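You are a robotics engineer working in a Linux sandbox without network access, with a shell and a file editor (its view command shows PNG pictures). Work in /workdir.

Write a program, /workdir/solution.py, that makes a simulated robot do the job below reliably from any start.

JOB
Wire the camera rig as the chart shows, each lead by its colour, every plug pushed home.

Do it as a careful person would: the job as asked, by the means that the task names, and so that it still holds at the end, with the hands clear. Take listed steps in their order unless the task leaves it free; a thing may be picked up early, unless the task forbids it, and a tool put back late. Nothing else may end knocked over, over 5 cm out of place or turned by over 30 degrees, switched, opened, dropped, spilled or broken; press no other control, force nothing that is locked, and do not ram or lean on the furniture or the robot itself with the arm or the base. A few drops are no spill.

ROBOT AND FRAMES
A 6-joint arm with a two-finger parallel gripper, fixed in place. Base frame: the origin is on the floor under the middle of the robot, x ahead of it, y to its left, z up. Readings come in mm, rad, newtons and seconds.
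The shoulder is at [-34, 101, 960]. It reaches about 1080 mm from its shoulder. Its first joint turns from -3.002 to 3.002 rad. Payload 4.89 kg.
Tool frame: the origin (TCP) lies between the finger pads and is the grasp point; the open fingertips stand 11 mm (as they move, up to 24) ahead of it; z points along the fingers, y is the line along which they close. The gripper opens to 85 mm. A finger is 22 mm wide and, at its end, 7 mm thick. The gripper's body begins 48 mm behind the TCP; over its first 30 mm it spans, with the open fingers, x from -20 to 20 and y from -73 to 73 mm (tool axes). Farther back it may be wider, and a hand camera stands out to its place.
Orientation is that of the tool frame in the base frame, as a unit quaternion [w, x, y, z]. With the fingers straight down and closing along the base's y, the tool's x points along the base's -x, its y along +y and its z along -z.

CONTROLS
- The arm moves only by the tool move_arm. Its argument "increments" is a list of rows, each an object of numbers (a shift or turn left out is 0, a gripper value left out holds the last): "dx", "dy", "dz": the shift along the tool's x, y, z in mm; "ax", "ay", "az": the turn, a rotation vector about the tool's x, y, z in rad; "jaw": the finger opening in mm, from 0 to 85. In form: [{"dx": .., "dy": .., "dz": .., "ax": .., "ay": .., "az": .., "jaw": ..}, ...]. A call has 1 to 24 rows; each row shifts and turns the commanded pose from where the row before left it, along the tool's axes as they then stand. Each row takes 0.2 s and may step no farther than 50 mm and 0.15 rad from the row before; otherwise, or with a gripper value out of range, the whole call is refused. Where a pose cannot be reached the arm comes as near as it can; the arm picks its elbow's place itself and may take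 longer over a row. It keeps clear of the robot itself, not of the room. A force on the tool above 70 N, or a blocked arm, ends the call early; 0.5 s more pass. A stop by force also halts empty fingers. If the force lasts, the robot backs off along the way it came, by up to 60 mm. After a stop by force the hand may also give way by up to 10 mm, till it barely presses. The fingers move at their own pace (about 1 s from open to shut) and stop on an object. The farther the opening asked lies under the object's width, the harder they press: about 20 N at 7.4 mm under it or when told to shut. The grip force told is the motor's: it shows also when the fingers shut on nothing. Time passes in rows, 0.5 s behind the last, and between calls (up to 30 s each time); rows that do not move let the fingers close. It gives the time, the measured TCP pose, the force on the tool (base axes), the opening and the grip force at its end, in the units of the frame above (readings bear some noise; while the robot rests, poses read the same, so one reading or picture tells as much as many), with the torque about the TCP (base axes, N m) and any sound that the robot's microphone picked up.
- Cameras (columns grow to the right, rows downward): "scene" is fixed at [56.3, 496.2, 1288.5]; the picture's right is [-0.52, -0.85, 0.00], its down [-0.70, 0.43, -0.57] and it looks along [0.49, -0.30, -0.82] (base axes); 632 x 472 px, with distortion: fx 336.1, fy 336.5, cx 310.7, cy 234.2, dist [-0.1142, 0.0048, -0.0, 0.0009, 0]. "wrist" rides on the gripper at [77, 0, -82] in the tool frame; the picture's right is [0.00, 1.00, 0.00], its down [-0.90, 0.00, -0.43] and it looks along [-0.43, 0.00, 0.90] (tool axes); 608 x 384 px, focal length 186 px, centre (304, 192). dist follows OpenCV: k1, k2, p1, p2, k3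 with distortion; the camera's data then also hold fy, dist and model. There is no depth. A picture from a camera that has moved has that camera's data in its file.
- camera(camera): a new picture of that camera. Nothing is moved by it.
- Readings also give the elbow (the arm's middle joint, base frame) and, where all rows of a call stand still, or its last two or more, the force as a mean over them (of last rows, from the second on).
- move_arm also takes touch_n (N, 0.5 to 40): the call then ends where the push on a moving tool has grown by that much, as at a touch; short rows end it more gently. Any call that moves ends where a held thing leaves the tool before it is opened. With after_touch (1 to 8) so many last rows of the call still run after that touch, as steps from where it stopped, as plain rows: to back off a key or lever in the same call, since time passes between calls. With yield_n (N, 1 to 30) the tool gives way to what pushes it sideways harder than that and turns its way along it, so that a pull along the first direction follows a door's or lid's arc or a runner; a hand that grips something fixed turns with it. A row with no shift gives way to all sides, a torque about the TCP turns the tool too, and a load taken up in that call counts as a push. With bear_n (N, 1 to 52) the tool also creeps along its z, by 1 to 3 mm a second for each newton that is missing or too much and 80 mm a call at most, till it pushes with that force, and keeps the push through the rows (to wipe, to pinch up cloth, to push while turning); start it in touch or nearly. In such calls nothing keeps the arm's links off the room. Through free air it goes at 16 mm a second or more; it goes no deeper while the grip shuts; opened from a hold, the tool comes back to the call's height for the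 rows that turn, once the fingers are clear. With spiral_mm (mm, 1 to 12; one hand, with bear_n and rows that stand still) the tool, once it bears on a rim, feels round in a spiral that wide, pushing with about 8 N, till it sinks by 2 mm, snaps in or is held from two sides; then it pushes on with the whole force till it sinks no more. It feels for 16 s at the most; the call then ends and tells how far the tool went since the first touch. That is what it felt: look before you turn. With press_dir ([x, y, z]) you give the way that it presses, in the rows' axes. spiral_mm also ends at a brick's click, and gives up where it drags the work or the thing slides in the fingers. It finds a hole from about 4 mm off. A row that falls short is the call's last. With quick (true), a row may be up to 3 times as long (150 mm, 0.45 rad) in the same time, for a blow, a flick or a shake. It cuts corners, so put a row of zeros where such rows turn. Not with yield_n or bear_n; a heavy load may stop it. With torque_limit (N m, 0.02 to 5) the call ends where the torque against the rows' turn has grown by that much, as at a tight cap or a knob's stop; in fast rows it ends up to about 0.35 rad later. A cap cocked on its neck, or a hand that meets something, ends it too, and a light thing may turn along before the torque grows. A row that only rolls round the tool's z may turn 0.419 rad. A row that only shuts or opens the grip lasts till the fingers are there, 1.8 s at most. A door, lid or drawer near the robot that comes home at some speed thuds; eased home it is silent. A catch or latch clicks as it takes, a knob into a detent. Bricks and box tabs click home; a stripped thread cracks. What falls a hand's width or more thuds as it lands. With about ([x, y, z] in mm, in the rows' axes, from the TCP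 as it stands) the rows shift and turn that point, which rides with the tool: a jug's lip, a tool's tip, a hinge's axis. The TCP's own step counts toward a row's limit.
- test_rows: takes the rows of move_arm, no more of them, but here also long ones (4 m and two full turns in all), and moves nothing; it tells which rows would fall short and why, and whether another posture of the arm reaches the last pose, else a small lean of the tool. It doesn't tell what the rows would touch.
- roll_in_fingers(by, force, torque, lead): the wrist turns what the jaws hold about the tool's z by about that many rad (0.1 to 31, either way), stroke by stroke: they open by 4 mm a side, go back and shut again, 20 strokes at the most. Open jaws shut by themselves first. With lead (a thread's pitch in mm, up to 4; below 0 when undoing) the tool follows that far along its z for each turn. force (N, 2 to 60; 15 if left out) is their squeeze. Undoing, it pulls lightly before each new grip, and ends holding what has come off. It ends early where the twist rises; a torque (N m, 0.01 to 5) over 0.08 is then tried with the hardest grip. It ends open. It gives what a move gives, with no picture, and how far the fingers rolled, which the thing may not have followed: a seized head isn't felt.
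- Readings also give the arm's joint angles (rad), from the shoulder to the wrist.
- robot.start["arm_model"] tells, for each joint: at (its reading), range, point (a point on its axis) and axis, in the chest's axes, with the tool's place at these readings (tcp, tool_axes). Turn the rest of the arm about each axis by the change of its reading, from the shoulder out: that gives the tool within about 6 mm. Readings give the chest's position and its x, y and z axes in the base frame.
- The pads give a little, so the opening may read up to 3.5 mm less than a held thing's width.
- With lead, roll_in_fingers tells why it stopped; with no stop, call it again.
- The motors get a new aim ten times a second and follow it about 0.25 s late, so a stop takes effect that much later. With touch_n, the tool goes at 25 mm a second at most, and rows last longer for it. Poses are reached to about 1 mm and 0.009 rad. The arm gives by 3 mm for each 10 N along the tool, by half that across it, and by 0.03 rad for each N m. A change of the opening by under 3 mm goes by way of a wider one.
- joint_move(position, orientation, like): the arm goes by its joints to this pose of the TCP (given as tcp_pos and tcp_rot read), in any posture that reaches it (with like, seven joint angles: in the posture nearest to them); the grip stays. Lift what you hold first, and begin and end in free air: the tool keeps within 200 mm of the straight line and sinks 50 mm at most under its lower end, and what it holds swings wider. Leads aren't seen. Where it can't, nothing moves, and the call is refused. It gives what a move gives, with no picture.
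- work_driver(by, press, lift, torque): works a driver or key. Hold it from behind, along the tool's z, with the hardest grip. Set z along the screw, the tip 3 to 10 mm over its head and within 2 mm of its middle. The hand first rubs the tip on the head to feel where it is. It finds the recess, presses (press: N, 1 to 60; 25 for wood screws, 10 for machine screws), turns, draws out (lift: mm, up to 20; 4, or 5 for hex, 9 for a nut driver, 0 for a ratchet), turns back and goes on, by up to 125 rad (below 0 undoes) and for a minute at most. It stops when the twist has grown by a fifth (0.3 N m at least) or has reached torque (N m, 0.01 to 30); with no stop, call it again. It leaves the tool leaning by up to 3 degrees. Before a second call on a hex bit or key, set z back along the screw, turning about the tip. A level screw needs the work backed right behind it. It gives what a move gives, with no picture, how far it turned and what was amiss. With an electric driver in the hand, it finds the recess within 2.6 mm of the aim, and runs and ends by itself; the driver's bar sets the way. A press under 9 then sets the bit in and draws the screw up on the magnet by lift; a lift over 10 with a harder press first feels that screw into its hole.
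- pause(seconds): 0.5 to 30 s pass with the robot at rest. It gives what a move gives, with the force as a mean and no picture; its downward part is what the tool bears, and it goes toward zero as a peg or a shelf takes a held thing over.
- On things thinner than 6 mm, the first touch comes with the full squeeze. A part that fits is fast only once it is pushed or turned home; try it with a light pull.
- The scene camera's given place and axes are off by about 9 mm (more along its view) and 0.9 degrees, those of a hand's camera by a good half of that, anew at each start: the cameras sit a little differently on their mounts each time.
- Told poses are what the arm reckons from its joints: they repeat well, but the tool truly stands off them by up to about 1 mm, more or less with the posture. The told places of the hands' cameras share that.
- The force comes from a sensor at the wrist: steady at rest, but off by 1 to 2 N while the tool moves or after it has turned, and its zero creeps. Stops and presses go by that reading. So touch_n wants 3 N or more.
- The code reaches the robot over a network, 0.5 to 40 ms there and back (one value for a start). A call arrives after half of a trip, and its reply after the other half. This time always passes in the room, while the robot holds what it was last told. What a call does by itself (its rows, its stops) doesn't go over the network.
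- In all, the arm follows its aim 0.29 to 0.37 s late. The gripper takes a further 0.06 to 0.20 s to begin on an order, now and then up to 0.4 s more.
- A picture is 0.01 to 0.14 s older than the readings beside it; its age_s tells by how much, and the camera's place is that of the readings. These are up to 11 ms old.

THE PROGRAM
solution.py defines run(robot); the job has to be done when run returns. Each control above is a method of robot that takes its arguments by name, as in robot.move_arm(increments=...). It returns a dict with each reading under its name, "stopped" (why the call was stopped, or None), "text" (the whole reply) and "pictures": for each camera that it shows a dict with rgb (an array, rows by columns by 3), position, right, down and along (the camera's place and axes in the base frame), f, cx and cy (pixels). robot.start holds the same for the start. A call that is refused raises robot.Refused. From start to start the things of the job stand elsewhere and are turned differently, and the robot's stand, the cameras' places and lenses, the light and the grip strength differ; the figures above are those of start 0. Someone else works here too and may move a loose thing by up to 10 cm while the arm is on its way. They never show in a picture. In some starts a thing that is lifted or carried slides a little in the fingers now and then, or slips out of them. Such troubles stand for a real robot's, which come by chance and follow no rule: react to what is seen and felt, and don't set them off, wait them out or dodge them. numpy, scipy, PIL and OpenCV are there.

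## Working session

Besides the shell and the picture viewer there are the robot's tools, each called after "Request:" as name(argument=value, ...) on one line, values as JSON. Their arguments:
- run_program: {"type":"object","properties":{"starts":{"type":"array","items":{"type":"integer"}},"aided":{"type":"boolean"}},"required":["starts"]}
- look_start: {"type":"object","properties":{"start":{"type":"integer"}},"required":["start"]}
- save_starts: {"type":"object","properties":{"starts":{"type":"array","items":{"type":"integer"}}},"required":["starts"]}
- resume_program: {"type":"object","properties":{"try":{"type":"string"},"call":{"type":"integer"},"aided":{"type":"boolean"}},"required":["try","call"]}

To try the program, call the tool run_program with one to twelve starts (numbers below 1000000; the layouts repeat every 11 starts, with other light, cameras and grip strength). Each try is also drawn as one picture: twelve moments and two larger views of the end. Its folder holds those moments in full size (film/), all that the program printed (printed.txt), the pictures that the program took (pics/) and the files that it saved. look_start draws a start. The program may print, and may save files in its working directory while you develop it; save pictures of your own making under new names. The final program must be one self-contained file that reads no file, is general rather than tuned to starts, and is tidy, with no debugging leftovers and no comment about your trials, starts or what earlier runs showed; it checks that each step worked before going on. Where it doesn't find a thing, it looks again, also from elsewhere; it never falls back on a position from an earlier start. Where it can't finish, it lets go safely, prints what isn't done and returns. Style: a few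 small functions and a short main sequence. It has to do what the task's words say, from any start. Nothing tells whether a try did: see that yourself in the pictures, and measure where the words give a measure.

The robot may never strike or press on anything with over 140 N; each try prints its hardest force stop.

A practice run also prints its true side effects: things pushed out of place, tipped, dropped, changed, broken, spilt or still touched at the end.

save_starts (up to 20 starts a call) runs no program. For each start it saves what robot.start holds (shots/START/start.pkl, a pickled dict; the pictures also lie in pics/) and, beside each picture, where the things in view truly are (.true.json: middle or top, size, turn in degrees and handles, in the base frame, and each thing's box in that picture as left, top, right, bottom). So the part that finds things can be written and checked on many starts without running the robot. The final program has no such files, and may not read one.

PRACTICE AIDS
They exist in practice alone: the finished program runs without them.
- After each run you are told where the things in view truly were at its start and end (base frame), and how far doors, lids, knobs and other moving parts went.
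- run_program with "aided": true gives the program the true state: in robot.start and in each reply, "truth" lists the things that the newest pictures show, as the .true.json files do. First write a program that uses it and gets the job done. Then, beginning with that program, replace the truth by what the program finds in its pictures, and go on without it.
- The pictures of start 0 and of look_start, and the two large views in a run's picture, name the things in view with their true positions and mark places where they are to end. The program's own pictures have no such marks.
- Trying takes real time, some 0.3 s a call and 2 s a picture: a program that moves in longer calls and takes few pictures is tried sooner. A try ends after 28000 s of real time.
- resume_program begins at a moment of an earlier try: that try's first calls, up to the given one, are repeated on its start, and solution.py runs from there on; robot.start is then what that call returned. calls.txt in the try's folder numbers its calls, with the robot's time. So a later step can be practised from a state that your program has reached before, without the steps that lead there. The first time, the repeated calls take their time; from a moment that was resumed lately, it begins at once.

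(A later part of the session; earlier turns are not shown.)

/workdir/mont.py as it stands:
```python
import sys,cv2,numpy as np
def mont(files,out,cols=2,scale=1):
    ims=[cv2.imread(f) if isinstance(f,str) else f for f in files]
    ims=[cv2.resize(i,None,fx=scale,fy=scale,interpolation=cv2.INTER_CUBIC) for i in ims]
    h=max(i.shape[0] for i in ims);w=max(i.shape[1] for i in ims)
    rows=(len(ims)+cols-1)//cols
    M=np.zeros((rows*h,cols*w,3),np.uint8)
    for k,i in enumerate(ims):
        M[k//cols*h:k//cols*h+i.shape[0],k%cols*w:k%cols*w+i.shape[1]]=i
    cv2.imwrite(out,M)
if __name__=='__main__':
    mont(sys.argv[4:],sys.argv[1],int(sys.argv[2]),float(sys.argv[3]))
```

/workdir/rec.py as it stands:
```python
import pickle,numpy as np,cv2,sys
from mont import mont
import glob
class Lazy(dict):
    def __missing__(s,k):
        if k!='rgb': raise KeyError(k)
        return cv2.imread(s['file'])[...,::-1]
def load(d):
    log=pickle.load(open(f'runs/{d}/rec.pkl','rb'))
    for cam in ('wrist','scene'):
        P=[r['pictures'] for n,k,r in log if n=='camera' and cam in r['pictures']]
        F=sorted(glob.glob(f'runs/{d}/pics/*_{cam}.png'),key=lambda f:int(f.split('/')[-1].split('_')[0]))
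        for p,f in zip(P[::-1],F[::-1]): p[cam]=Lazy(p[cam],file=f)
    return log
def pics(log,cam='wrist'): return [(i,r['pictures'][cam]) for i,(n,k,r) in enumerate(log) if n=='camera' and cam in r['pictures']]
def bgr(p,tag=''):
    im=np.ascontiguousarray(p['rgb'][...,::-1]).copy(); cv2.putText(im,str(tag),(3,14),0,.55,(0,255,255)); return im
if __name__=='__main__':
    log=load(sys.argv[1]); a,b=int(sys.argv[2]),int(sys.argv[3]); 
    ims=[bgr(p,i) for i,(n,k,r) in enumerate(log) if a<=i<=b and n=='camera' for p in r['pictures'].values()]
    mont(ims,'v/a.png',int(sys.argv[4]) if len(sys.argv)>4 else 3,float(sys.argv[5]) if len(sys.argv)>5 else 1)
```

Request:
run_program(starts=[22,24,25,27,28,31], aided=true)

```text
start 22: the program ran to its end; ended at 1208 s after 638 calls; force stops 0; side effects: none; picture: runs/015_start22/film.png
truly, at the start (base frame, mm): blue lead middle [677.0, -17.0, 743.0]; blue plug middle [573.0, -80.0, 747.0], turned 41.0 degrees; blue plug middle [558.0, -43.0, 747.0], turned -49.0 degrees; green lead middle [797.0, 540.0, 744.0]; green plug middle [682.0, 499.0, 747.0], turned 114.0 degrees; green plug middle [676.0, 547.0, 747.0], turned 8.0 degrees; yellow lead middle [730.0, -174.0, 743.0]; yellow plug middle [606.0, -173.0, 747.0], turned -30.0 degrees; yellow plug middle [613.0, -134.0, 747.0], turned -41.0 degrees; purple lead middle [627.0, 603.0, 743.0]; purple plug middle [507.0, 572.0, 747.0], turned 26.0 degrees; purple plug middle [504.0, 612.0, 747.0], turned -20.0 degrees; orange lead middle [681.0, 545.0, 743.0]; orange plug middle [578.0, 482.0, 747.0], turned 15.0 degrees; orange plug middle [558.0, 518.0, 747.0], turned -124.0 degrees; red lead middle [755.0, 33.0, 767.0]
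truly, at the end (base frame, mm): blue lead middle [615.0, 428.0, 806.0]; blue plug middle [550.0, 386.0, 798.0], turned 86.0 degrees; blue plug middle [681.0, 390.0, 818.0], turned 86.0 degrees; green lead middle [643.0, 276.0, 846.0]; green plug middle [545.0, 336.0, 799.0], turned 83.0 degrees; green plug middle [658.0, 156.0, 818.0], turned 85.0 degrees; yellow lead middle [598.0, 339.0, 821.0]; yellow plug middle [676.0, 342.0, 816.0], turned 108.0 degrees; yellow plug middle [540.0, 286.0, 796.0], turned -99.0 degrees; purple lead middle [575.0, 306.0, 818.0]; purple plug middle [669.0, 273.0, 816.0], turned -121.0 degrees; purple plug middle [535.0, 237.0, 796.0], turned 84.0 degrees; orange lead middle [602.0, 90.0, 826.0]; orange plug middle [530.0, 187.0, 795.0], turned 62.0 degrees; orange plug middle [653.0, 107.0, 816.0], turned -73.0 degrees; red lead middle [634.0, 126.0, 829.0]
All six leads are connected.

start 24: the program ran to its end; ended at 1201 s after 603 calls; force stops 0; side effects: none; picture: runs/015_start24/film.png
truly, at the start (base frame, mm): blue lead middle [834.0, -260.0, 743.0]; blue plug middle [715.0, -285.0, 747.0], turned 10.0 degrees; blue plug middle [713.0, -245.0, 747.0], turned -50.0 degrees; green lead middle [742.0, 310.0, 743.0]; green plug middle [623.0, 286.0, 747.0], turned 101.0 degrees; green plug middle [621.0, 326.0, 747.0], turned 174.0 degrees; yellow lead middle [696.0, -427.0, 743.0]; yellow plug middle [576.0, -395.0, 747.0], turned -44.0 degrees; yellow plug middle [592.0, -358.0, 747.0], turned -55.0 degrees; purple lead middle [698.0, 427.0, 743.0]; purple plug middle [580.0, 466.0, 747.0], turned -46.0 degrees; purple plug middle [599.0, 502.0, 747.0], turned 170.0 degrees; orange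 lead middle [777.0, 452.0, 745.0]; orange plug middle [691.0, 362.0, 747.0], turned 34.0 degrees; orange plug middle [666.0, 395.0, 747.0], turned 38.0 degrees; red lead middle [851.0, -183.0, 743.0]
truly, at the end (base frame, mm): blue lead middle [697.0, 136.0, 832.0]; blue plug middle [753.0, 201.0, 820.0], turned 86.0 degrees; blue plug middle [622.0, 194.0, 798.0], turned -95.0 degrees; green lead middle [654.0, 32.0, 823.0]; green plug middle [737.0, -32.0, 818.0], turned -96.0 degrees; green plug middle [619.0, 145.0, 798.0], turned -96.0 degrees; yellow lead middle [705.0, 173.0, 827.0]; yellow plug middle [615.0, 96.0, 796.0], turned 175.0 degrees; yellow plug middle [750.0, 155.0, 818.0], turned 17.0 degrees; purple lead middle [724.0, 97.0, 825.0]; purple plug middle [745.0, 85.0, 816.0], turned -114.0 degrees; purple plug middle [612.0, 46.0, 796.0], turned -1.0 degrees; orange lead middle [690.0, -85.0, 824.0]; orange plug middle [733.0, -80.0, 816.0], turned 17.0 degrees; orange plug middle [608.0, -4.0, 796.0], turned 173.0 degrees; red lead middle [682.0, -35.0, 820.0]
All six leads are connected.

start 25: the program ran to its end; ended at 2170 s after 1303 calls; force stops 0; side effects: rig green lead a on the floor; rig green lead b on the floor; picture: runs/015_start25/film.png
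truly, at the start (base frame, mm): blue lead middle [737.0, -197.0, 743.0]; blue plug middle [632.0, -257.0, 747.0], turned 70.0 degrees; blue plug middle [618.0, -220.0, 747.0], turned -71.0 degrees; green lead middle [700.0, 293.0, 743.0]; green plug middle [605.0, 217.0, 747.0], turned -93.0 degrees; green plug middle [602.0, 257.0, 747.0], turned -154.0 degrees; yellow lead middle [764.0, -341.0, 743.0]; yellow plug middle [644.0, -374.0, 747.0], turned -14.0 degrees; yellow plug middle [640.0, -334.0, 747.0], turned -25.0 degrees; purple lead middle [875.0, 438.0, 743.0]; purple plug middle [762.0, 488.0, 747.0], turned -53.0 degrees; purple plug middle [784.0, 522.0, 747.0], turned -64.0 degrees; orange lead middle [795.0, 312.0, 743.0]; orange plug middle [675.0, 339.0, 747.0], turned -22.0 degrees; orange plug middle [691.0, 376.0, 747.0], turned -19.0 degrees; red lead middle [730.0, -128.0, 743.0]
truly, at the end (base frame, mm): blue lead middle [809.0, 214.0, 817.0]; blue plug middle [699.0, 202.0, 798.0], turned 90.0 degrees; blue plug middle [828.0, 219.0, 818.0], turned -90.0 degrees; green lead middle [465.0, 253.0, 3.0]; yellow lead middle [764.0, 128.0, 807.0]; yellow plug middle [698.0, 102.0, 796.0], turned 91.0 degrees; yellow plug middle [828.0, 171.0, 816.0], turned 115.0 degrees; purple lead middle [756.0, 143.0, 828.0]; purple plug middle [828.0, 101.0, 816.0], turned 90.0 degrees; purple plug middle [699.0, 52.0, 796.0], turned -88.0 degrees; orange lead middle [761.0, -86.0, 825.0]; orange plug middle [698.0, 2.0, 796.0], turned 89.0 degrees; orange plug middle [829.0, -65.0, 816.0], turned -112.0 degrees; red lead middle [767.0, -14.0, 814.0]; red plug middle [829.0, 53.0, 818.0], turned -112.0 degrees; red plug middle [698.0, -48.0, 798.0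], turned -89.0 degrees
Not done: green

start 27: the program ran to its end; ended at 963 s after 548 calls; force stops 0; side effects: none; picture: runs/015_start27/film.png
truly, at the start (base frame, mm): blue lead middle [809.0, -195.0, 743.0]; blue plug middle [688.0, -185.0, 747.0], turned -30.0 degrees; blue plug middle [698.0, -146.0, 747.0], turned -67.0 degrees; green lead middle [821.0, 408.0, 743.0]; green plug middle [699.0, 388.0, 747.0], turned 172.0 degrees; green plug middle [703.0, 429.0, 747.0], turned 3.0 degrees; yellow lead middle [669.0, -239.0, 743.0]; yellow plug middle [562.0, -294.0, 747.0], turned -5.0 degrees; yellow plug middle [545.0, -258.0, 747.0], turned -140.0 degrees; purple lead middle [633.0, 403.0, 743.0]; purple plug middle [509.0, 414.0, 747.0], turned 174.0 degrees; purple plug middle [520.0, 452.0, 747.0], turned -26.0 degrees; orange lead middle [705.0, 558.0, 743.0]; orange plug middle [611.0, 477.0, 747.0], turned 11.0 degrees; orange plug middle [590.0, 511.0, 747.0], turned 0.0 degrees; red lead middle [695.0, -57.0, 743.0]
truly, at the end (base frame, mm): blue lead middle [596.0, 246.0, 820.0]; blue plug middle [548.0, 276.0, 798.0], turned 95.0 degrees; blue plug middle [676.0, 302.0, 819.0], turned 96.0 degrees; green lead middle [614.0, 180.0, 807.0]; green plug middle [551.0, 226.0, 798.0], turned 94.0 degrees; green plug middle [694.0, 68.0, 818.0], turned 96.0 degrees; yellow lead middle [622.0, 226.0, 808.0]; yellow plug middle [555.0, 176.0, 796.0], turned 72.0 degrees; yellow plug middle [680.0, 255.0, 816.0], turned 116.0 degrees; purple lead middle [613.0, 222.0, 833.0]; purple plug middle [559.0, 127.0, 796.0], turned 162.0 degrees; purple plug middle [685.0, 185.0, 816.0], turned 94.0 degrees; orange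 lead middle [663.0, 0.0, 831.0]; orange plug middle [563.0, 76.0, 796.0], turned 49.0 degrees; orange plug middle [698.0, 20.0, 816.0], turned 26.0 degrees; red lead middle [647.0, 33.0, 819.0]
All six leads are connected.

start 28: the program ran to its end; ended at 1219 s after 634 calls; force stops 0; side effects: none; picture: runs/015_start28/film.png
truly, at the start (base frame, mm): blue lead middle [727.0, -155.0, 743.0]; blue plug middle [626.0, -222.0, 747.0], turned 43.0 degrees; blue plug middle [609.0, -186.0, 747.0], turned -154.0 degrees; green lead middle [593.0, 409.0, 743.0]; green plug middle [485.0, 353.0, 747.0], turned 120.0 degrees; green plug middle [473.0, 391.0, 747.0], turned -180.0 degrees; yellow lead middle [689.0, -281.0, 743.0]; yellow plug middle [585.0, -349.0, 747.0], turned 4.0 degrees; yellow plug middle [569.0, -313.0, 747.0], turned -7.0 degrees; purple lead middle [734.0, 501.0, 743.0]; purple plug middle [613.0, 473.0, 747.0], turned -45.0 degrees; purple plug middle [611.0, 514.0, 747.0], turned 4.0 degrees; orange lead middle [586.0, 502.0, 743.0]; orange plug middle [480.0, 438.0, 747.0], turned -161.0 degrees; orange plug middle [465.0, 475.0, 747.0], turned -60.0 degrees; red lead middle [589.0, -162.0, 744.0]
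truly, at the end (base frame, mm): blue lead middle [579.0, 255.0, 807.0]; blue plug middle [517.0, 243.0, 798.0], turned 96.0 degrees; blue plug middle [646.0, 269.0, 818.0], turned -86.0 degrees; green lead middle [557.0, 70.0, 810.0]; green plug middle [662.0, 33.0, 818.0], turned -88.0 degrees; green plug middle [521.0, 194.0, 798.0], turned 95.0 degrees; yellow lead middle [553.0, 191.0, 826.0]; yellow plug middle [524.0, 144.0, 796.0], turned 3.0 degrees; yellow plug middle [649.0, 221.0, 816.0], turned 117.0 degrees; purple lead middle [625.0, 66.0, 857.0]; purple plug middle [654.0, 151.0, 816.0], turned -109.0 degrees; purple plug middle [527.0, 94.0, 796.0], turned -41.0 degrees; orange lead middle [613.0, -15.0, 814.0]; orange plug middle [665.0, -15.0, 816.0], turned 27.0 degrees; orange plug middle [531.0, 44.0, 796.0], turned -87.0 degrees; red lead middle [583.0, 108.0, 810.0]
All six leads are connected.

start 31: the program ran to its end; ended at 864 s after 500 calls; force stops 0; side effects: none; picture: runs/015_start31/film.png
truly, at the start (base frame, mm): blue lead middle [673.0, -245.0, 743.0]; blue plug middle [559.0, -267.0, 747.0], turned -82.0 degrees; blue plug middle [550.0, -228.0, 747.0], turned 177.0 degrees; green lead middle [768.0, 303.0, 743.0]; green plug middle [649.0, 277.0, 747.0], turned 72.0 degrees; green plug middle [647.0, 317.0, 747.0], turned 14.0 degrees; yellow lead middle [869.0, -331.0, 743.0]; yellow plug middle [755.0, -379.0, 747.0], turned -7.0 degrees; yellow plug middle [745.0, -340.0, 747.0], turned -18.0 degrees; purple lead middle [752.0, 578.0, 743.0]; purple plug middle [659.0, 496.0, 747.0], turned -12.0 degrees; purple plug middle [637.0, 530.0, 747.0], turned -28.0 degrees; orange lead middle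 [673.0, 358.0, 743.0]; orange plug middle [550.0, 343.0, 747.0], turned -22.0 degrees; orange plug middle [551.0, 383.0, 747.0], turned -33.0 degrees; red lead middle [852.0, -203.0, 743.0]
truly, at the end (base frame, mm): blue lead middle [714.0, 243.0, 804.0]; blue plug middle [618.0, 197.0, 798.0], turned 88.0 degrees; blue plug middle [748.0, 208.0, 818.0], turned 88.0 degrees; green lead middle [654.0, 35.0, 834.0]; green plug middle [615.0, 147.0, 798.0], turned 86.0 degrees; green plug middle [737.0, -28.0, 818.0], turned -94.0 degrees; yellow lead middle [656.0, 181.0, 828.0]; yellow plug middle [612.0, 97.0, 796.0], turned 110.0 degrees; yellow plug middle [746.0, 159.0, 816.0], turned 111.0 degrees; purple lead middle [694.0, 19.0, 869.0]; purple plug middle [610.0, 47.0, 796.0], turned 177.0 degrees; purple plug middle [742.0, 90.0, 816.0], turned 20.0 degrees; orange lead middle [655.0, -87.0, 810.0]; orange plug middle [608.0, -3.0, 796.0], turned 86.0 degrees; orange plug middle [734.0, -76.0, 816.0], turned -115.0 degrees; red lead middle [651.0, -17.0, 835.0]
All six leads are connected.
```

```bash
cd /workdir && cat lg.py tr2.py && python tr2.py 015_start22 015_start24 015_start25 015_start27 015_start28 015_start31
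```

```text
# one line per step
import re,sys
for d in sys.argv[1:]:
    a=None
    if ':' in d: d,a=d.split(':',1)
    t=open(f'runs/{d}/log.txt').read(); print('==',d)
    out=[]
    for st in re.split(r'\n(?=\[\d+\])',t)[1:]:
        L=st.split('\n'); o=re.match(r'\[(\d+)\]',L[0]).group(1)+' n%d'%len(eval(L[0][L[0].index('s [')+2:]))
        for l in L[1:]:
            l=l.strip()
            if m:=re.match(r'seen (\w+) \[(.*?)\] m\S+ (\S+)',l): o+=' %s(%s)%s'%(m[1][:2],','.join('%.0f'%float(x) for x in m[2].split()),'' if float(m[3])>.9 else 'f'+m[3])
            elif m:=re.match(r'crowd (\S+) (\S+)',l): o+=('' if m[1]==m[2]=='0.00' else f' c{m[1]}/{m[2]}')
            elif m:=re.match(r'lean (\S+)',l): o+=' L'+m[1] if m[1][0] in '01' else ''
            elif m:=re.match(r'again \[(.*?)\] (\S+)',l):
                v=[float(x) for x in m[1].split()]
                if max(map(abs,v))>2 or float(m[2])<.8: o+=' a(%.0f,%.0f)%s'%(v[0],v[1],'' if float(m[2])>.8 else 'f'+m[2])
            elif m:=re.match(r'in (\d+) yaw (\S+) (\S+) depth (\S+) sank (\S+)',l): o+=f' in{m[1]}y{float(m[2]):.1f}'+('OK' if m[3]=='snap' else f'FAIL d{m[4]} s{m[5]}')
            elif l.startswith('square'): o+=' sq?' if 'False' in l else ''
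            elif 'STOP' in l and 'as much as was asked' in l: o+=' T'
            elif 'SHORT' in l: o+=' SHORT'
            elif m:=re.match(r'shift \((\w+), \[(\S+), (\S+)\], (\S+), (\S+)\)',l): o+=' >%s%.0f,%.0f,%s,L%s'%('R' if m[1]=='True' else '',float(m[2]),float(m[3]),m[4],m[5])
            elif re.match(r'([a-z]-?\d+ ?)*$',l) or l.startswith(('land','blade')): pass
            else: o+=' |'+re.sub(r'\s+',' ',l)[:70]
        out.append(o)
    print('\n'.join(eval('out[%s]'%a) if a else out))
# history of plugs that end, or ever rest, above their seat after having been home
import sys,numpy as np
from rec import load
for d in sys.argv[1:]:
    log=load(d); hist={}
    for i,(n,k,r) in enumerate(log):
        for t in r.get('truth') or []:
            if 'plug' in t['name'] and 'foot_top_z' in t:
                c=t['centre']; f=t['foot_top_z']
                if 785<c[2]<835 and f[1]-f[0]>36:
                    hist.setdefault((t['name'][:-5],'dev' if c[2]>810 else 'hub'),[]).append((i,f[0],t['tilt']))
    print('==',d,' snaps',[i for i,(n,k,r) in enumerate(log) if 'snap' in str(r.get('heard'))],'pops',[i for i,(n,k,r) in enumerate(log) if 'pop' in str(r.get('heard'))])
    for (c,e),h in hist.items():
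        home={'hub':784,'dev':804.2}[e]-{'red':10,'blue':9,'green':9}.get(c,14)
        first=next((j for j,x in enumerate(h) if x[1]<home+.9),0)
        if any(home+.9<x[1]<home+12 for x in h[first:]):
            out=[]
            for x in h:
                if not out or out[-1][1]!=x[1] or abs(out[-1][2]-x[2])>2: out.append(x)
            print('  ',c,e,[(a,round(b-home),t) for a,b,t in out])
== 015_start22  snaps [56, 89, 124, 164, 200, 240, 276, 316, 361, 408, 590, 623] pops []
   blue dev [(55, 9, 1), (56, 0, 1), (87, 2, 1), (87, 0, 0)]
   purple dev [(192, 16, 5), (193, 17, 4), (199, 13, 8), (200, 0, 3), (238, 6, 0), (239, 0, 0)]
   yellow dev [(275, 13, 4), (276, 0, 1), (314, 6, 5), (315, 0, 0), (315, -6, 5), (316, 0, 0)]
   orange dev [(579, 8, 6), (589, 16, 3), (590, 0, 0), (621, 5, 3), (621, 0, 0)]
== 015_start24  snaps [63, 96, 132, 165, 207, 247, 291, 331, 368, 413, 542, 588] pops []
   blue dev [(62, 9, 1), (63, 0, 1), (94, 2, 0), (95, 0, 0), (407, 1, 8), (463, 1, 5)]
   orange dev [(290, 14, 1), (291, 0, 0), (329, 6, 1), (330, 0, 0)]
   purple dev [(367, 14, 1), (368, 0, 1), (411, 6, 6), (412, 0, 0), (412, -5, 6), (413, 0, 0)]
   yellow dev [(448, 14, 0), (449, 2, 4), (450, 3, 0), (453, 2, 1), (463, 5, 11), (464, 7, 1), (467, 2, 2), (468, 3, 1), (471, 2, 3), (477, 3, 5), (478, 4, 1), (481, 2, 7), (482, 3, 1), (483, 2, 6), (523, 16, 4), (524, 2, 1), (525, 3, 1), (528, 2, 2), (529, 3, 1), (538, 5, 10), (539, 7, 2), (541, 6, 2), (542, 1, 3), (545, 3, 1), (586, 6, 1), (586, 3, 2)]
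== 015_start25  snaps [56, 90, 125, 158, 230, 290, 362, 395, 503, 536, 1037, 1079] pops [267, 284]
   blue dev [(55, 9, 3), (56, 0, 0), (88, 3, 0), (88, 0, 0), (267, 0, 18), (269, 1, 19), (270, 1, 16), (282, 1, 12), (283, 6, 33), (283, 1, 12), (284, 7, 30), (1036, 8, 1), (1037, 0, 4), (1077, 1, 9), (1077, 0, 2)]
   blue hub [(89, 11, 0), (90, 0, 2), (1000, 4, 47), (1078, 10, 9), (1079, 0, 5)]
   yellow dev [(229, 14, 1), (230, 0, 1), (288, 7, 2), (288, 0, 0), (289, -5, 2), (289, 0, 0)]
   purple dev [(361, 16, 0), (362, 0, 2), (393, 7, 0), (394, 0, 0), (394, -5, 0), (395, 0, 0)]
   orange dev [(495, 15, 9), (496, 15, 5), (502, 14, 7), (503, 0, 2), (534, 6, 0), (534, 0, 1)]
== 015_start27  snaps [56, 90, 125, 158, 211, 268, 316, 349, 385, 425, 458, 493, 533] pops [403]
   blue dev [(55, 9, 1), (56, 0, 2), (403, 0, 5), (452, 1, 1), (456, 2, 2), (456, 1, 1)]
   blue hub [(89, 9, 0), (90, 0, 3), (125, 0, 0), (457, 9, 2), (458, 0, 1)]
   green dev [(210, 9, 1), (211, 0, 3), (262, 3, 0), (262, 0, 1)]
   orange dev [(315, 15, 1), (316, 0, 2), (347, 7, 0), (347, 0, 1), (348, -5, 0), (348, 0, 1)]
   yellow dev [(384, 15, 0), (385, 0, 2), (423, 6, 0), (423, 0, 1)]
   purple dev [(492, 15, 0), (493, 0, 1), (531, 7, 1), (531, 0, 1)]
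== 015_start28  snaps [56, 90, 127, 253, 298, 366, 410, 471, 508, 549, 585, 619] pops []
   blue dev [(297, 9, 2), (298, 0, 2), (364, 2, 1), (364, 0, 0)]
   purple dev [(409, 14, 1), (410, 0, 2), (453, 7, 2), (454, 0, 1), (454, -5, 2), (455, 0, 1), (463, 7, 3), (464, 0, 1), (469, 8, 1), (470, 0, 1), (470, -4, 1), (471, 0, 1)]
   orange dev [(507, 13, 1), (508, 0, 1), (547, 5, 1), (548, 0, 0)]
   yellow dev [(584, 13, 1), (585, 0, 2), (617, 7, 1), (617, 0, 1), (618, -4, 1), (618, 0, 1)]
== 015_start31  snaps [56, 96, 132, 165, 207, 247, 283, 316, 359, 399, 445, 485] pops []
   blue dev [(55, 9, 1), (56, 0, 1), (94, 2, 3), (94, 0, 0)]
   orange dev [(131, 13, 0), (132, 0, 0), (163, 5, 0), (163, 0, 0)]
   yellow dev [(352, 13, 5), (358, 13, 1), (359, 0, 0), (397, 7, 0), (397, 0, 0), (398, -4, 0), (398, 0, 0)]
   purple dev [(444, 14, 1), (445, 0, 0), (483, 7, 1), (483, 0, 0), (484, -5, 1), (484, 0, 0)]
```

```bash
cd /workdir && for s in 22 24 27 28 31; do echo == $s; python lg.py 015_start$s; done
```

```text
== 22
== 015_start22
36 n0 bl(560,-43,746,-158,0,1) L1.05 in6y1.6OK
72 n1 bl(593,664,746,104,1,-8) L0.92 a(-0,-2) in0y0.0OK
105 n2 re(590,-31,746,116,1,-5) L1.05 a(3,-1) in9y-2.0OK
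140 n3 re(604,-18,747,-130,7,4) >571,-26,-130,L0.8 T a(2,1) in5y-0.4OK
180 n4 pu(510,572,746,-174,0,2) L0.8 T in8y-2.0OK
216 n5 pu(611,-28,746,-126,0,4) >691,-26,-109,L0.8 a(6,1) in3y0.0OK
256 n6 ye(610,-173,746,170,0,-1) L1.05 in7y2.0OK
292 n7 ye(630,616,746,99,1,-8) >631,622,116,L0.8 a(3,-1) in2y0.0OK
332 n8 gr(677,547,746,-172,1,-0) c0.00/0.08 >619,598,153,L0.8 T in10y1.6OK
377 n9 gr(596,-92,746,-126,0,7) L1.05 sq? T in1y0.0FAIL d-2.5 s2.8 sq? in1y-1.6FAIL d-1.2 s1.0 sq? in1y0.0OK
424 n10 or(576,495,746,-160,0,0) c0.01/0.00 >511,562,-177,L0.8 T |no grip [-0.6 -0.3 6.2 0. 0. ] 22.7
446 n10 or(562,519,746,-158,0,0) >523,562,-175,L0.8 T |no grip [-0.2 0.4 6. 0. 0. ] 23.5
468 n10 |start over orange |cable [619.3 542.8 742.3] [619.3 542.8 743.1] 37.725999458291994 T |cable width 3.2 [ 0.1 0.1 -3. ]
494 n10 or(734,638,746,-9,-0,5) c0.07/0.01 c0.09/0.02 |shift None
510 n10 or(731,667,748,-39,2,8) c0.00/0.01 |shift None
526 n10 or(734,638,747,-9,-1,5) c0.07/0.01 c0.09/0.02 |shift None
542 n10 |start over orange |cable [677.3 649.5 742.3] [677. 647.4 747.1] 41.74756123041573 |cable width 2.7 [-0.9 0.1 -7.2]
566 n10 or(830,614,747,-5,-2,7) L0.92 in11y0.4OK
606 n11 or(530,-116,746,-112,0,6) L0.8 in4y-0.4OK
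639 n12 |All six leads are connected.
== 24
== 015_start24
36 n0 bl(716,-285,748,-177,1,-1) >693,-310,-177,L0.8 T a(2,-1) in6y1.6OK
79 n1 bl(710,498,747,102,2,-4) L0.92 in0y0.0OK
112 n2 gr(624,287,748,-175,0,4) L0.92 in10y-1.6OK
148 n3 gr(689,-279,749,-124,6,0) L0.92 in1y0.0OK
181 n4 re(734,-212,748,-174,1,-1) >717,-238,-174,L0.8 T a(2,-1) in9y-2.0OK
223 n5 re(674,-222,748,-98,1,2) >669,-238,-98,L0.8 in5y0.0OK
263 n6 or(695,364,748,-145,1,0) >657,326,-145,L0.8 in11y0.4OK
307 n7 or(719,-319,747,-108,1,2) >705,-322,-108,L0.8 T sq? in4y0.0OK
347 n8 pu(584,466,748,152,1,-2) L1.05 in8y-2.0OK
384 n9 pu(726,330,756,113,29,22) >693,362,78,L0.8 T a(-4,-1) in3y0.0OK
429 n10 ye(595,-359,748,156,1,-2) L0.92 sq? in7y2.0FAIL d12.6 s6.8 in7y2.0FAIL d15.4 s3.5 in7y2.0FAIL d17.5 s6.2 sq? in7y2.0FAIL d17.5 s9.1 in7y2.0FAIL d20.0 s5.0 in7y2.0FAIL d21.2 s2.9 sq? in7y2.0FAIL d27.7 s11.4 in7y2.0FAIL d27.4 s3.7 in7y2.0FAIL d32.2 s6.4 T
505 n10 ye(684,375,750,58,4,-0) L0.8 in7y2.0FAIL d21.8 s20.6 in7y2.0FAIL d23.3 s5.0 in7y2.0FAIL d22.2 s2.3 in7y2.0FAIL d21.6 s7.5 in7y2.0OK
558 n11 ye(668,340,747,137,2,0) >705,362,137,L0.8 T a(10,-2) in2y0.0OK
604 n12 |All six leads are connected.
== 27
== 015_start27
36 n0 bl(698,-148,747,166,1,-2) L0.92 in6y1.6OK
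72 n1 bl(608,593,747,128,1,-2) L1.05 in0y1.6OK
106 n2 re(590,-116,747,-156,1,1) L0.92 in9y-2.0OK
141 n3 re(644,-154,747,-93,1,4) L0.92 in5y-0.8OK
174 n4 gr(704,427,747,180,1,-4) c0.00/0.04 >738,497,111,L0.8 T a(21,-4) a(10,2) in10y1.6OK
227 n5 gr(624,-126,747,-130,1,0) L0.92 T |no grip [-0.1 -0.5 7.9 -0. 0. ] 23.7 >594,-127,-130,L0.8 T a(-14,0) T a(-3,1) in1y1.6FAIL d7.2 s5.8 in1y1.6OK
284 n6 or(593,511,747,-148,1,1) >546,509,-166,L0.8 T a(-10,2) sq? in11y0.4OK
332 n7 or(568,-151,747,-145,1,1) L0.8 in4y-0.8OK
365 n8 ye(546,-259,747,-155,0,-0) L1.05 in7y2.0OK
401 n9 |[403] HEARD pop ye(633,481,747,112,1,-4) >630,497,112,L0.8 in2y-0.4OK |not standing blue 0
441 n9 bl(578,359,749,-99,0,-14) L1.05 in0y0.0OK
474 n10 pu(522,450,747,166,0,-0) L1.05 sq? in8y1.6OK
509 n11 pu(627,443,747,126,0,-3) >642,449,126,L0.92 T in3y-0.4OK
549 n12 |All six leads are connected.
== 28
== 015_start28
36 n0 gr(486,354,747,-162,0,-2) L1.05 in10y-1.6OK
72 n1 gr(558,-214,747,-134,1,-4) c0.02/0.01 L1.05 in1y-1.6OK
106 n2 re(471,-131,747,149,0,-3) L1.05 in9y0.0OK
143 n3 re(562,380,747,133,1,-1) >510,365,133,L0.8 a(-0,-2) T a(-8,-1) T in5y1.2FAIL d6.4 s3.8 in5y1.2FAIL d6.2 s3.8 in5y1.2FAIL d6.2 s3.8
205 n3 re(585,-120,754,-102,32,-8) >558,-151,-102,L0.8 T a(-10,0) a(-4,1) sq? in5y-1.2FAIL d6.7 s5.2 in5y-1.2FAIL d9.7 s4.8 in5y-1.2FAIL d12.8 s2.6 sq? in5y-1.2FAIL d18.1 s7.6 in5y-1.2OK
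269 n4 bl(610,-184,747,-156,0,-1) >582,-175,-156,L0.8 T sq? in6y-1.6OK
314 n5 bl(571,536,749,115,12,-8) c0.05/0.02 >582,425,132,L0.8 T a(22,-6) a(26,-1) |no grip [-0.5 0.1 0.5 -0. 0. ] 2.3
348 n5 bl(556,463,747,145,1,-5) L0.92 in0y-1.6OK
382 n6 pu(616,475,747,-177,0,-2) c0.00/0.02 >606,449,-177,L0.8 T in8y-2.0OK
426 n7 pu(598,382,754,117,29,-6) >630,425,117,L0.8 T a(-10,-0) a(-4,-1) in3y-0.8FAIL d12.4 s11.6 in3y-0.8FAIL d9.5 s1.3 in3y-0.8FAIL d10.0 s3.3 in3y-0.8OK
487 n8 or(482,444,747,-150,0,0) L1.05 in11y0.4OK
524 n9 or(561,-187,747,-121,0,1) >558,-199,-121,L0.8 sq? in4y1.6OK
565 n10 ye(572,-310,747,-156,-0,-1) L1.05 in7y2.0OK
601 n11 ye(576,489,746,95,1,-6) L0.8 sq? in2y-1.6OK
635 n12 |All six leads are connected.
== 31
== 015_start31
36 n0 bl(551,-227,747,-167,1,-1) L1.05 in6y1.6OK
72 n1 bl(797,432,747,93,2,-8) >775,458,93,L0.8 a(3,-1) in0y0.0OK
112 n2 or(555,383,747,178,0,-0) L1.05 in11y-2.0OK
148 n3 or(645,-350,747,-113,0,3) L0.92 in4y0.0OK
181 n4 re(732,-220,747,178,0,-0) >703,-238,178,L0.8 T a(3,-0) in9y-2.0OK
223 n5 re(679,-242,748,-80,4,4) >655,-238,-80,L0.8 a(2,0) in5y0.0OK
263 n6 gr(648,318,747,-177,1,5) L0.92 sq? in10y-1.6OK
299 n7 gr(652,-274,747,-121,1,0) L0.8 in1y0.0OK
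332 n8 ye(748,-339,747,-166,-0,-0) >751,-322,-149,L0.8 T a(6,-0) in7y2.0OK
375 n9 ye(701,378,747,92,1,-5) >703,374,75,L0.8 T a(6,-1) in2y0.4OK
415 n10 pu(640,532,748,-148,0,-0) >583,518,178,L0.8 T a(-11,-1) in8y0.4OK
461 n11 pu(731,386,747,110,1,-3) >739,386,110,L0.8 a(3,-1) in3y0.0OK
501 n12 |All six leads are connected.
```

```bash
cd /workdir && python lg.py 015_start25 | cut -c1-400 | head -50
```

```text
== 015_start25
36 n0 bl(617,-218,746,-159,2,1) L1.05 in6y1.6OK
72 n1 bl(704,458,746,143,2,-0) L0.92 in0y1.6OK
106 n2 re(623,-162,746,-154,2,6) L0.8 in9y-2.0OK
141 n3 re(747,-233,745,-94,2,4) L0.92 in5y0.0OK
174 n4 gr(604,219,746,-176,1,-4) >595,183,-107,L0.8 T a(-12,-0)f0.80 |[195] HEARD thud, thud, thud |[196] STOP stopped in row 1: the held thing left the tool; the command |mishap stopped in row 1: the held thing left the tool; the commande
210 n4 ye(642,-332,746,-174,1,0) L1.05 in7y2.0OK
246 n5 ye(752,340,746,35,3,-6) c0.00/0.04 L0.92 a(1,-1)f0.67 a(1,1)f0.60 |no grip [-0. 0.1 -0.4 0. 0. ] 14.0 c0.00/0.05 >787,399,35,L0.92 a(0,-2)f0.67 |[267] HEARD pop a(14,5) a(13,2) a(9,2) |[284] HEARD pop in2y0.0OK |not standing blue 6 |not standing blue 0
306 n4 pu(763,488,745,146,2,-3) >751,471,129,L0.92 T a(7,0) SHORT SHORT SHORT SHORT SHORT SHORT SHORT SHORT SHORT SHORT SHORT SHORT SHORT SHORT SHORT SHORT SHORT SHORT SHORT SHORT SHORT SHORT SHORT SHORT sq? SHORT SHORT SHORT in8y1.6OK
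378 n5 pu(805,423,746,102,1,-3) L0.8 in3y0.0OK
411 n6 bl(761,144,769,30,-88,14)f0.80 c0.06/0.00 |shift None
426 n6 |start over green
437 n6 |start over blue
453 n6 bl(740,148,786,-55,10,3) |shift None
468 n6 bl(724,205,747,149,-20,13)f0.13
483 n6 or(692,377,746,158,1,-2) L0.8 in11y-2.0OK
519 n7 or(765,-347,746,-105,2,6) L0.92 in4y0.0OK
552 n8 |start over green
563 n8 |start over blue
579 n8 |start over green
590 n8 bl(761,144,769,29,-87,14)f0.60 c0.07/0.00 |shift None
605 n8 |start over blue
621 n8 |start over green
632 n8 |start over blue
648 n8 bl(740,147,786,-55,8,0) |shift None
663 n8 bl(733,198,741,-51,11,-17)f0.00
678 n8 |start over green
689 n8 |start over blue
705 n8 |start over green
716 n8 bl(761,143,769,22,-86,18)f0.67 c0.06/0.01 |shift None
731 n8 |start over blue
746 n8 |start over green
757 n8 |start over blue SHORT
774 n8 bl(740,147,788,-55,4,42) c0.00/0.01 |shift None
789 n8 bl(719,199,755,173,-34,2)f0.13
804 n8 |start over green
815 n8 |start over blue
831 n8 |start over green
842 n8 bl(764,141,766,-66,-77,-8)f0.67 c0.10/0.08 |shift None
857 n8 |start over blue
872 n8 |start over green
883 n8 |start over blue
898 n8 bl(749,144,781,-179,-35,3) c0.05/0.09 >679,315,-179,L0.8 a(15,-2) T |no grip [-0.2 -0. 10.1 0. 0. ] 22.8
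922 n8 bl(751,167,727,135,24,20)f0.00
937 n8 bl(745,153,778,-48,13,16) c0.04/0.02 |shift None
952 n8 bl(752,173,714,117,3,20)f0.00
967 n8 |start over green
978 n8 bl(753,167,724,125,27,23)f0.00
993 n8 |start over blue |cable [742.7 256. 747.4] [745.1 255.2 766.2] 11.992416248699252 |cable width 2.8 [ 0.6 0.9 -7.4]
1017 n8 bl(660,396,747,-84,2,12) L1.05 in6y0.0OK
```

```bash
cd /workdir && cat cl.py sq.py crop.py fin.py rec.py; python cl.py 015_start25 180 200 green; sed -n '/^\[174\]/,/^\[210\]/p' runs/015_start25/log.txt
```

```text
# calls with pose, force and the truth of one colour's plugs
import sys,numpy as np
from rec import load
from scipy.spatial.transform import Rotation as R
d,a,b,col=sys.argv[1],int(sys.argv[2]),int(sys.argv[3]),sys.argv[4]
log=load(d)
for i in range(a,min(b+1,len(log))):
    n,k,r=log[i]
    if 'tcp_rot' not in r: r=dict(last,truth=r.get('truth'),stopped=None) if i>a else None
    if r is None: continue
    last=r
    w,x,y,z=r['tcp_rot']; A=R.from_quat([x,y,z,w]).as_matrix(); yaw=np.arctan2(-A[0,1],A[1,1]); lean=np.arctan2(-A[:,2]@[np.cos(yaw),np.sin(yaw),0],-A[2,2])
    T=[(tuple(int(v) for v in t['centre']),int(t.get('yaw',0)),t.get('tilt')) for t in r.get('truth') or [] if t['name']==col+' plug' and (len(sys.argv)<6 or np.hypot(t['centre'][0]-r['tcp_pos'][0],t['centre'][1]-r['tcp_pos'][1])<float(sys.argv[5]))]
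    print(i,n[:3],len(k.get('increments',[])),np.round(r['tcp_pos']).astype(int),'%.2f %.2f'%(yaw,lean),'w%.1f'%r['width'],np.round(r['force']).astype(int),'T' if r.get('stopped') else '',*T)
# the picture at the socket for each insertion whose first push failed (or given calls)
from rec import *
ims=[]
for a in sys.argv[1:]:
    d,r=a.split(':'); log=load(d)
    for c in map(int,r.split(',')):
        i,p=[x for x in pics(log) if x[0]<=c][-1]
        im=(255*(p['rgb'][90:260,204:404,::-1]/255.)**.7).astype(np.uint8); im=cv2.resize(im,None,fx=2.4,fy=2.4,interpolation=cv2.INTER_CUBIC)
        cv2.putText(im,d[-2:]+' '+str(i),(3,14),0,.55,(0,255,255)); ims.append(im)
mont(ims,'v/a.png',4,1)
# crop.py x0 x1 y0 y1 cols scale RUN:a-b ...
from rec import *
x0,x1,y0,y1,cols=map(int,sys.argv[1:6]); sc=float(sys.argv[6]); ims=[]
for s in sys.argv[7:]:
    d,r=s.split(':'); log=load(d)
    for part in r.split(','):
        a,b=map(int,(part+'-'+part).split('-')[:2])
        for i,p in pics(log):
            if a<=i<=b:
                im=(255*(p['rgb'][y0:y1,x0:x1,::-1]/255.)**.7).astype(np.uint8); im=cv2.resize(im,None,fx=sc,fy=sc,interpolation=cv2.INTER_CUBIC)
                cv2.putText(im,d[-2:]+' '+str(i),(3,14),0,.55,(0,255,255)); ims.append(im)
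mont(ims,'v/a.png',cols,1)
from rec import *
import re
ims=[]
for a in sys.argv[1:]:
    d,sel=a.split(':',1); log=load(d)
    steps=[int(m) for m in re.findall(r'^\[(\d+)\]',open(f'runs/{d}/log.txt').read(),re.M)]+[len(log)]
    for k in sel.split(','):
        s=steps[int(k)]; P=[i for i,p in pics(log) if i<s]
        im=log[P[-3]][2]['pictures']['wrist']['rgb'][40:250,140:470,::-1]
        im=cv2.resize((255*(im/255.)**.7).astype(np.uint8),None,fx=1.5,fy=1.5,interpolation=cv2.INTER_CUBIC); cv2.putText(im,d+' '+str(s),(3,14),0,.55,(0,255,255)); ims.append(im)
mont(ims,'v/a.png',4,1)
import pickle,numpy as np,cv2,sys
from mont import mont
import glob
class Lazy(dict):
    def __missing__(s,k):
        if k!='rgb': raise KeyError(k)
        return cv2.imread(s['file'])[...,::-1]
def load(d):
    log=pickle.load(open(f'runs/{d}/rec.pkl','rb'))
    for cam in ('wrist','scene'):
        P=[r['pictures'] for n,k,r in log if n=='camera' and cam in r['pictures']]
        F=sorted(glob.glob(f'runs/{d}/pics/*_{cam}.png'),key=lambda f:int(f.split('/')[-1].split('_')[0]))
        for p,f in zip(P[::-1],F[::-1]): p[cam]=Lazy(p[cam],file=f)
    return log
def pics(log,cam='wrist'): return [(i,r['pictures'][cam]) for i,(n,k,r) in enumerate(log) if n=='camera' and cam in r['pictures']]
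def bgr(p,tag=''):
    im=np.ascontiguousarray(p['rgb'][...,::-1]).copy(); cv2.putText(im,str(tag),(3,14),0,.55,(0,255,255)); return im
if __name__=='__main__':
    log=load(sys.argv[1]); a,b=int(sys.argv[2]),int(sys.argv[3]); 
    ims=[bgr(p,i) for i,(n,k,r) in enumerate(log) if a<=i<=b and n=='camera' for p in r['pictures'].values()]
    mont(ims,'v/a.png',int(sys.argv[4]) if len(sys.argv)>4 else 3,float(sys.argv[5]) if len(sys.argv)>5 else 1)
180 mov 1 [605 220 781] 0.07 0.00 w23.7 [0 0 0]  ((605, 217, 747), -93, 90) ((602, 257, 747), -154, 90)
181 mov 4 [606 218 765] 0.07 0.00 w23.7 [0 0 0]  ((605, 217, 747), -93, 90) ((602, 257, 747), -154, 90)
182 mov 1 [606 218 765] 0.07 0.00 w14.0 [0 0 0]  ((605, 218, 747), 2, 90) ((602, 257, 747), 29, 90)
183 cam 0 [606 218 765] 0.07 0.00 w14.0 [0 0 0]  ((605, 218, 747), 2, 90) ((602, 257, 747), 29, 90)
184 mov 23 [594 184 775] 1.27 0.01 w14.0 [ 0  0 -1]  ((594, 183, 757), -175, 90) ((583, 248, 747), 127, 90)
185 mov 3 [596 184 765] 1.27 0.01 w14.0 [0 0 0] T ((596, 183, 747), -167, 90) ((583, 248, 747), 172, 90)
186 mov 1 [596 184 765] 1.27 0.01 w15.6 [ 0 -1  0]  ((597, 186, 748), 78, 86) ((580, 249, 747), -149, 90)
187 mov 15 [601 200 768] 1.26 0.80 w17.9 [ 1 -1  0]  ((600, 195, 748), 142, 89) ((575, 252, 747), -148, 90)
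188 mov 1 [601 202 766] 1.26 0.80 w17.9 [0 0 1]  ((600, 196, 747), 130, 90) ((575, 252, 747), -166, 91)
189 mov 1 [601 202 766] 1.26 0.80 w14.0 [0 0 0]  ((600, 196, 747), 97, 89) ((571, 254, 747), -136, 90)
190 cam 0 [601 202 766] 1.26 0.80 w14.0 [0 0 0]  ((600, 196, 747), 97, 89) ((571, 254, 747), -136, 90)
191 mov 1 [601 202 766] 1.26 0.80 w24.8 [0 0 0]  ((600, 196, 748), 99, 88) ((571, 254, 747), -178, 90)
192 mov 3 [604 211 766] 1.26 0.80 w24.8 [0 0 0]  ((600, 196, 748), 99, 88) ((571, 254, 747), -178, 90)
193 mov 1 [604 211 766] 1.26 0.80 w14.0 [0 0 0]  ((599, 195, 748), 113, 88) ((570, 255, 747), -153, 90)
194 cam 0 [604 211 766] 1.26 0.80 w14.0 [0 0 0]  ((599, 195, 748), 113, 88) ((570, 255, 747), -153, 90)
195 mov 24 [ 583  231 1021] 0.28 -0.43 w0.0 [ 0  1 -1]  ((417, 359, 15), -136, 56) ((455, 359, 7), 136, 90)
196 mov 24 [ 583  231 1021] 0.27 -0.43 w0.0 [0 1 1] T ((428, 362, 9), -34, 90) ((456, 359, 7), 58, 90)
197 mov 1 [ 583  231 1021] 0.28 -0.43 w32.0 [0 1 0]  ((428, 362, 9), -34, 90) ((456, 359, 7), 58, 90)
198 mov 4 [ 583  231 1081] 0.28 -0.43 w32.0 [ 0  1 -1]  ((428, 362, 9), -34, 90) ((456, 359, 7), 58, 90)
199 mov 11 [773 378 969] -0.00 0.15 w22.8 [0 1 0]  ((428, 362, 9), -34, 90) ((456, 359, 7), 58, 90)
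200 mov 2 [773 378 969] -0.00 0.15 w85.1 [-1  1  0]  ((428, 362, 9), -34, 90) ((456, 359, 7), 58, 90)
[174] 299s [0, 5, 6, 9]
   o-53 o-42 y0 y20 g33 g33 g-13 p20 p20
   seen green [ 604.3  218.9  746.2 -176.     0.8   -3.7] m0.635 1.00
   lean None
   crowd 0.00 0.00
   shift (False, [595.0, 183.0], -107, 0.8)
   again [-0.1  0.1  0. ] 1.00
   again [-0.5 -0.8  0. ] 1.00
   [185] STOP stopped in row 3: the force on the tool changed by as much as was asked; the commanded pose now lies on the ro
   again [-11.8  -0.1   0. ] 0.80
   again [ 1.2 -1.   0. ] 0.87
   land [ 739. -261.  746.] [  41. -339.  -37.]
   [195] HEARD thud, thud, thud
   [196] STOP stopped in row 1: the held thing left the tool; the commanded pose is now the measured one
   mishap stopped in row 1: the held thing left the tool; the commande
[210] 360s [0, 5, 6, 9]
```

View /workdir/runs/015_start25/film.png

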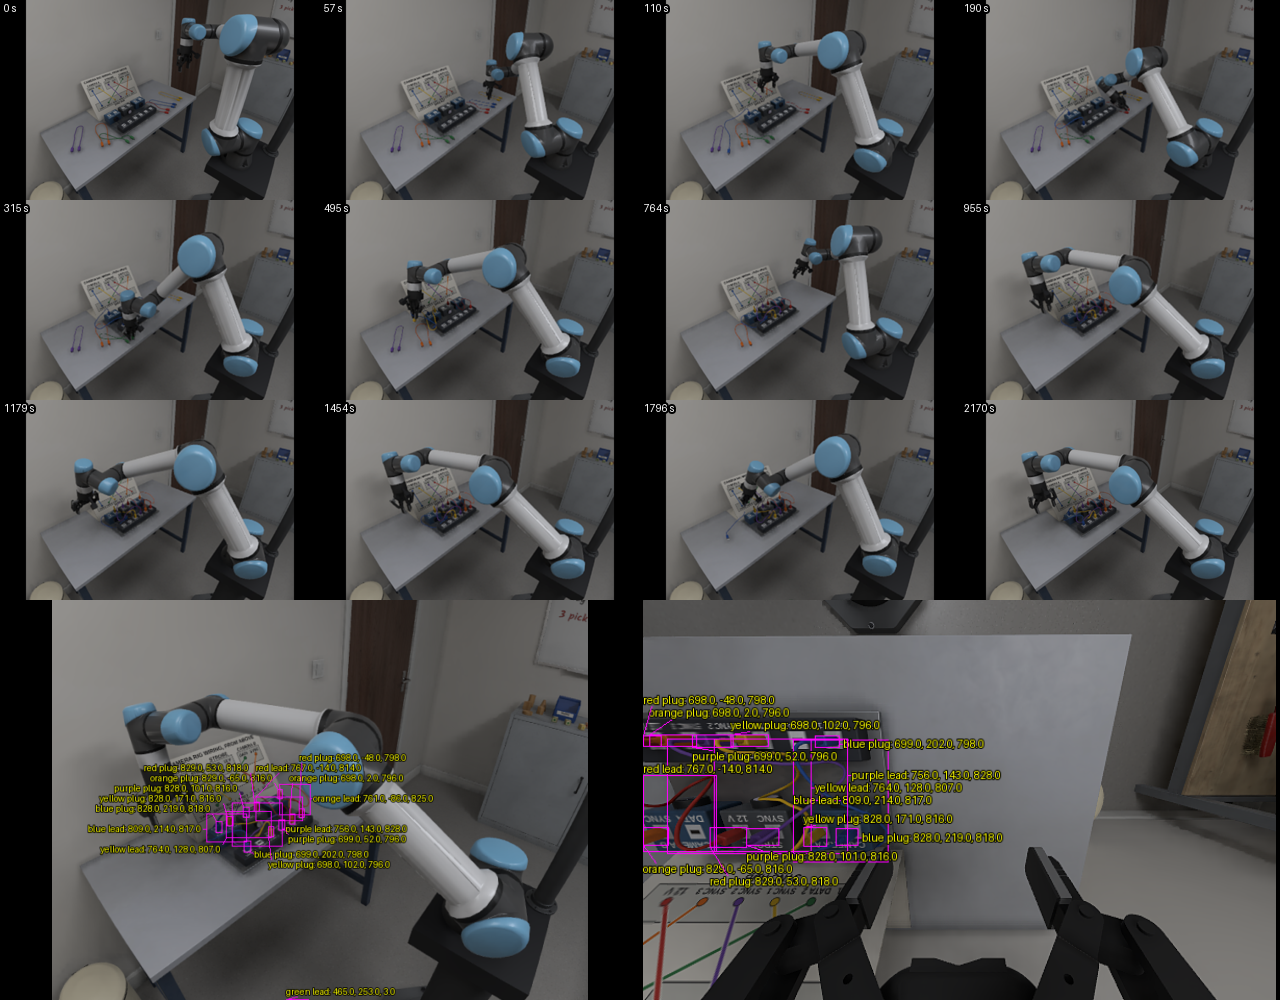

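```bash
cd /workdir && grep -H "left the tool\|HEARD thud" runs/*/log.txt | grep -v mishap | cut -c1-140
```

```text
runs/009_start1/log.txt:   [305] HEARD thud
runs/009_start1/log.txt:   [330] HEARD thud
runs/009_start1/log.txt:   [449] HEARD thud
runs/009_start1/log.txt:   [643] HEARD thud
runs/009_start1/log.txt:   [672] HEARD thud
runs/009_start3/log.txt:   [368] HEARD thud
runs/009_start3/log.txt:   [514] HEARD thud
runs/009_start5/log.txt:   [48] HEARD thud
runs/009_start5/log.txt:   [146] STOP stopped in row 22: the held thing left the tool; the commanded pose is now the measured one
runs/009_start6/log.txt:   [154] HEARD thud
runs/009_start9/log.txt:   [177] HEARD thud
runs/012_start0/log.txt:   [128] STOP stopped in row 11: the held thing left the tool; the commanded pose is now the measured one
runs/012_start0/log.txt:   [128] HEARD thud
runs/014_start16/log.txt:   [47] HEARD thud
runs/015_start25/log.txt:   [195] HEARD thud, thud, thud
runs/015_start25/log.txt:   [196] STOP stopped in row 1: the held thing left the tool; the commanded pose is now the measured one
```

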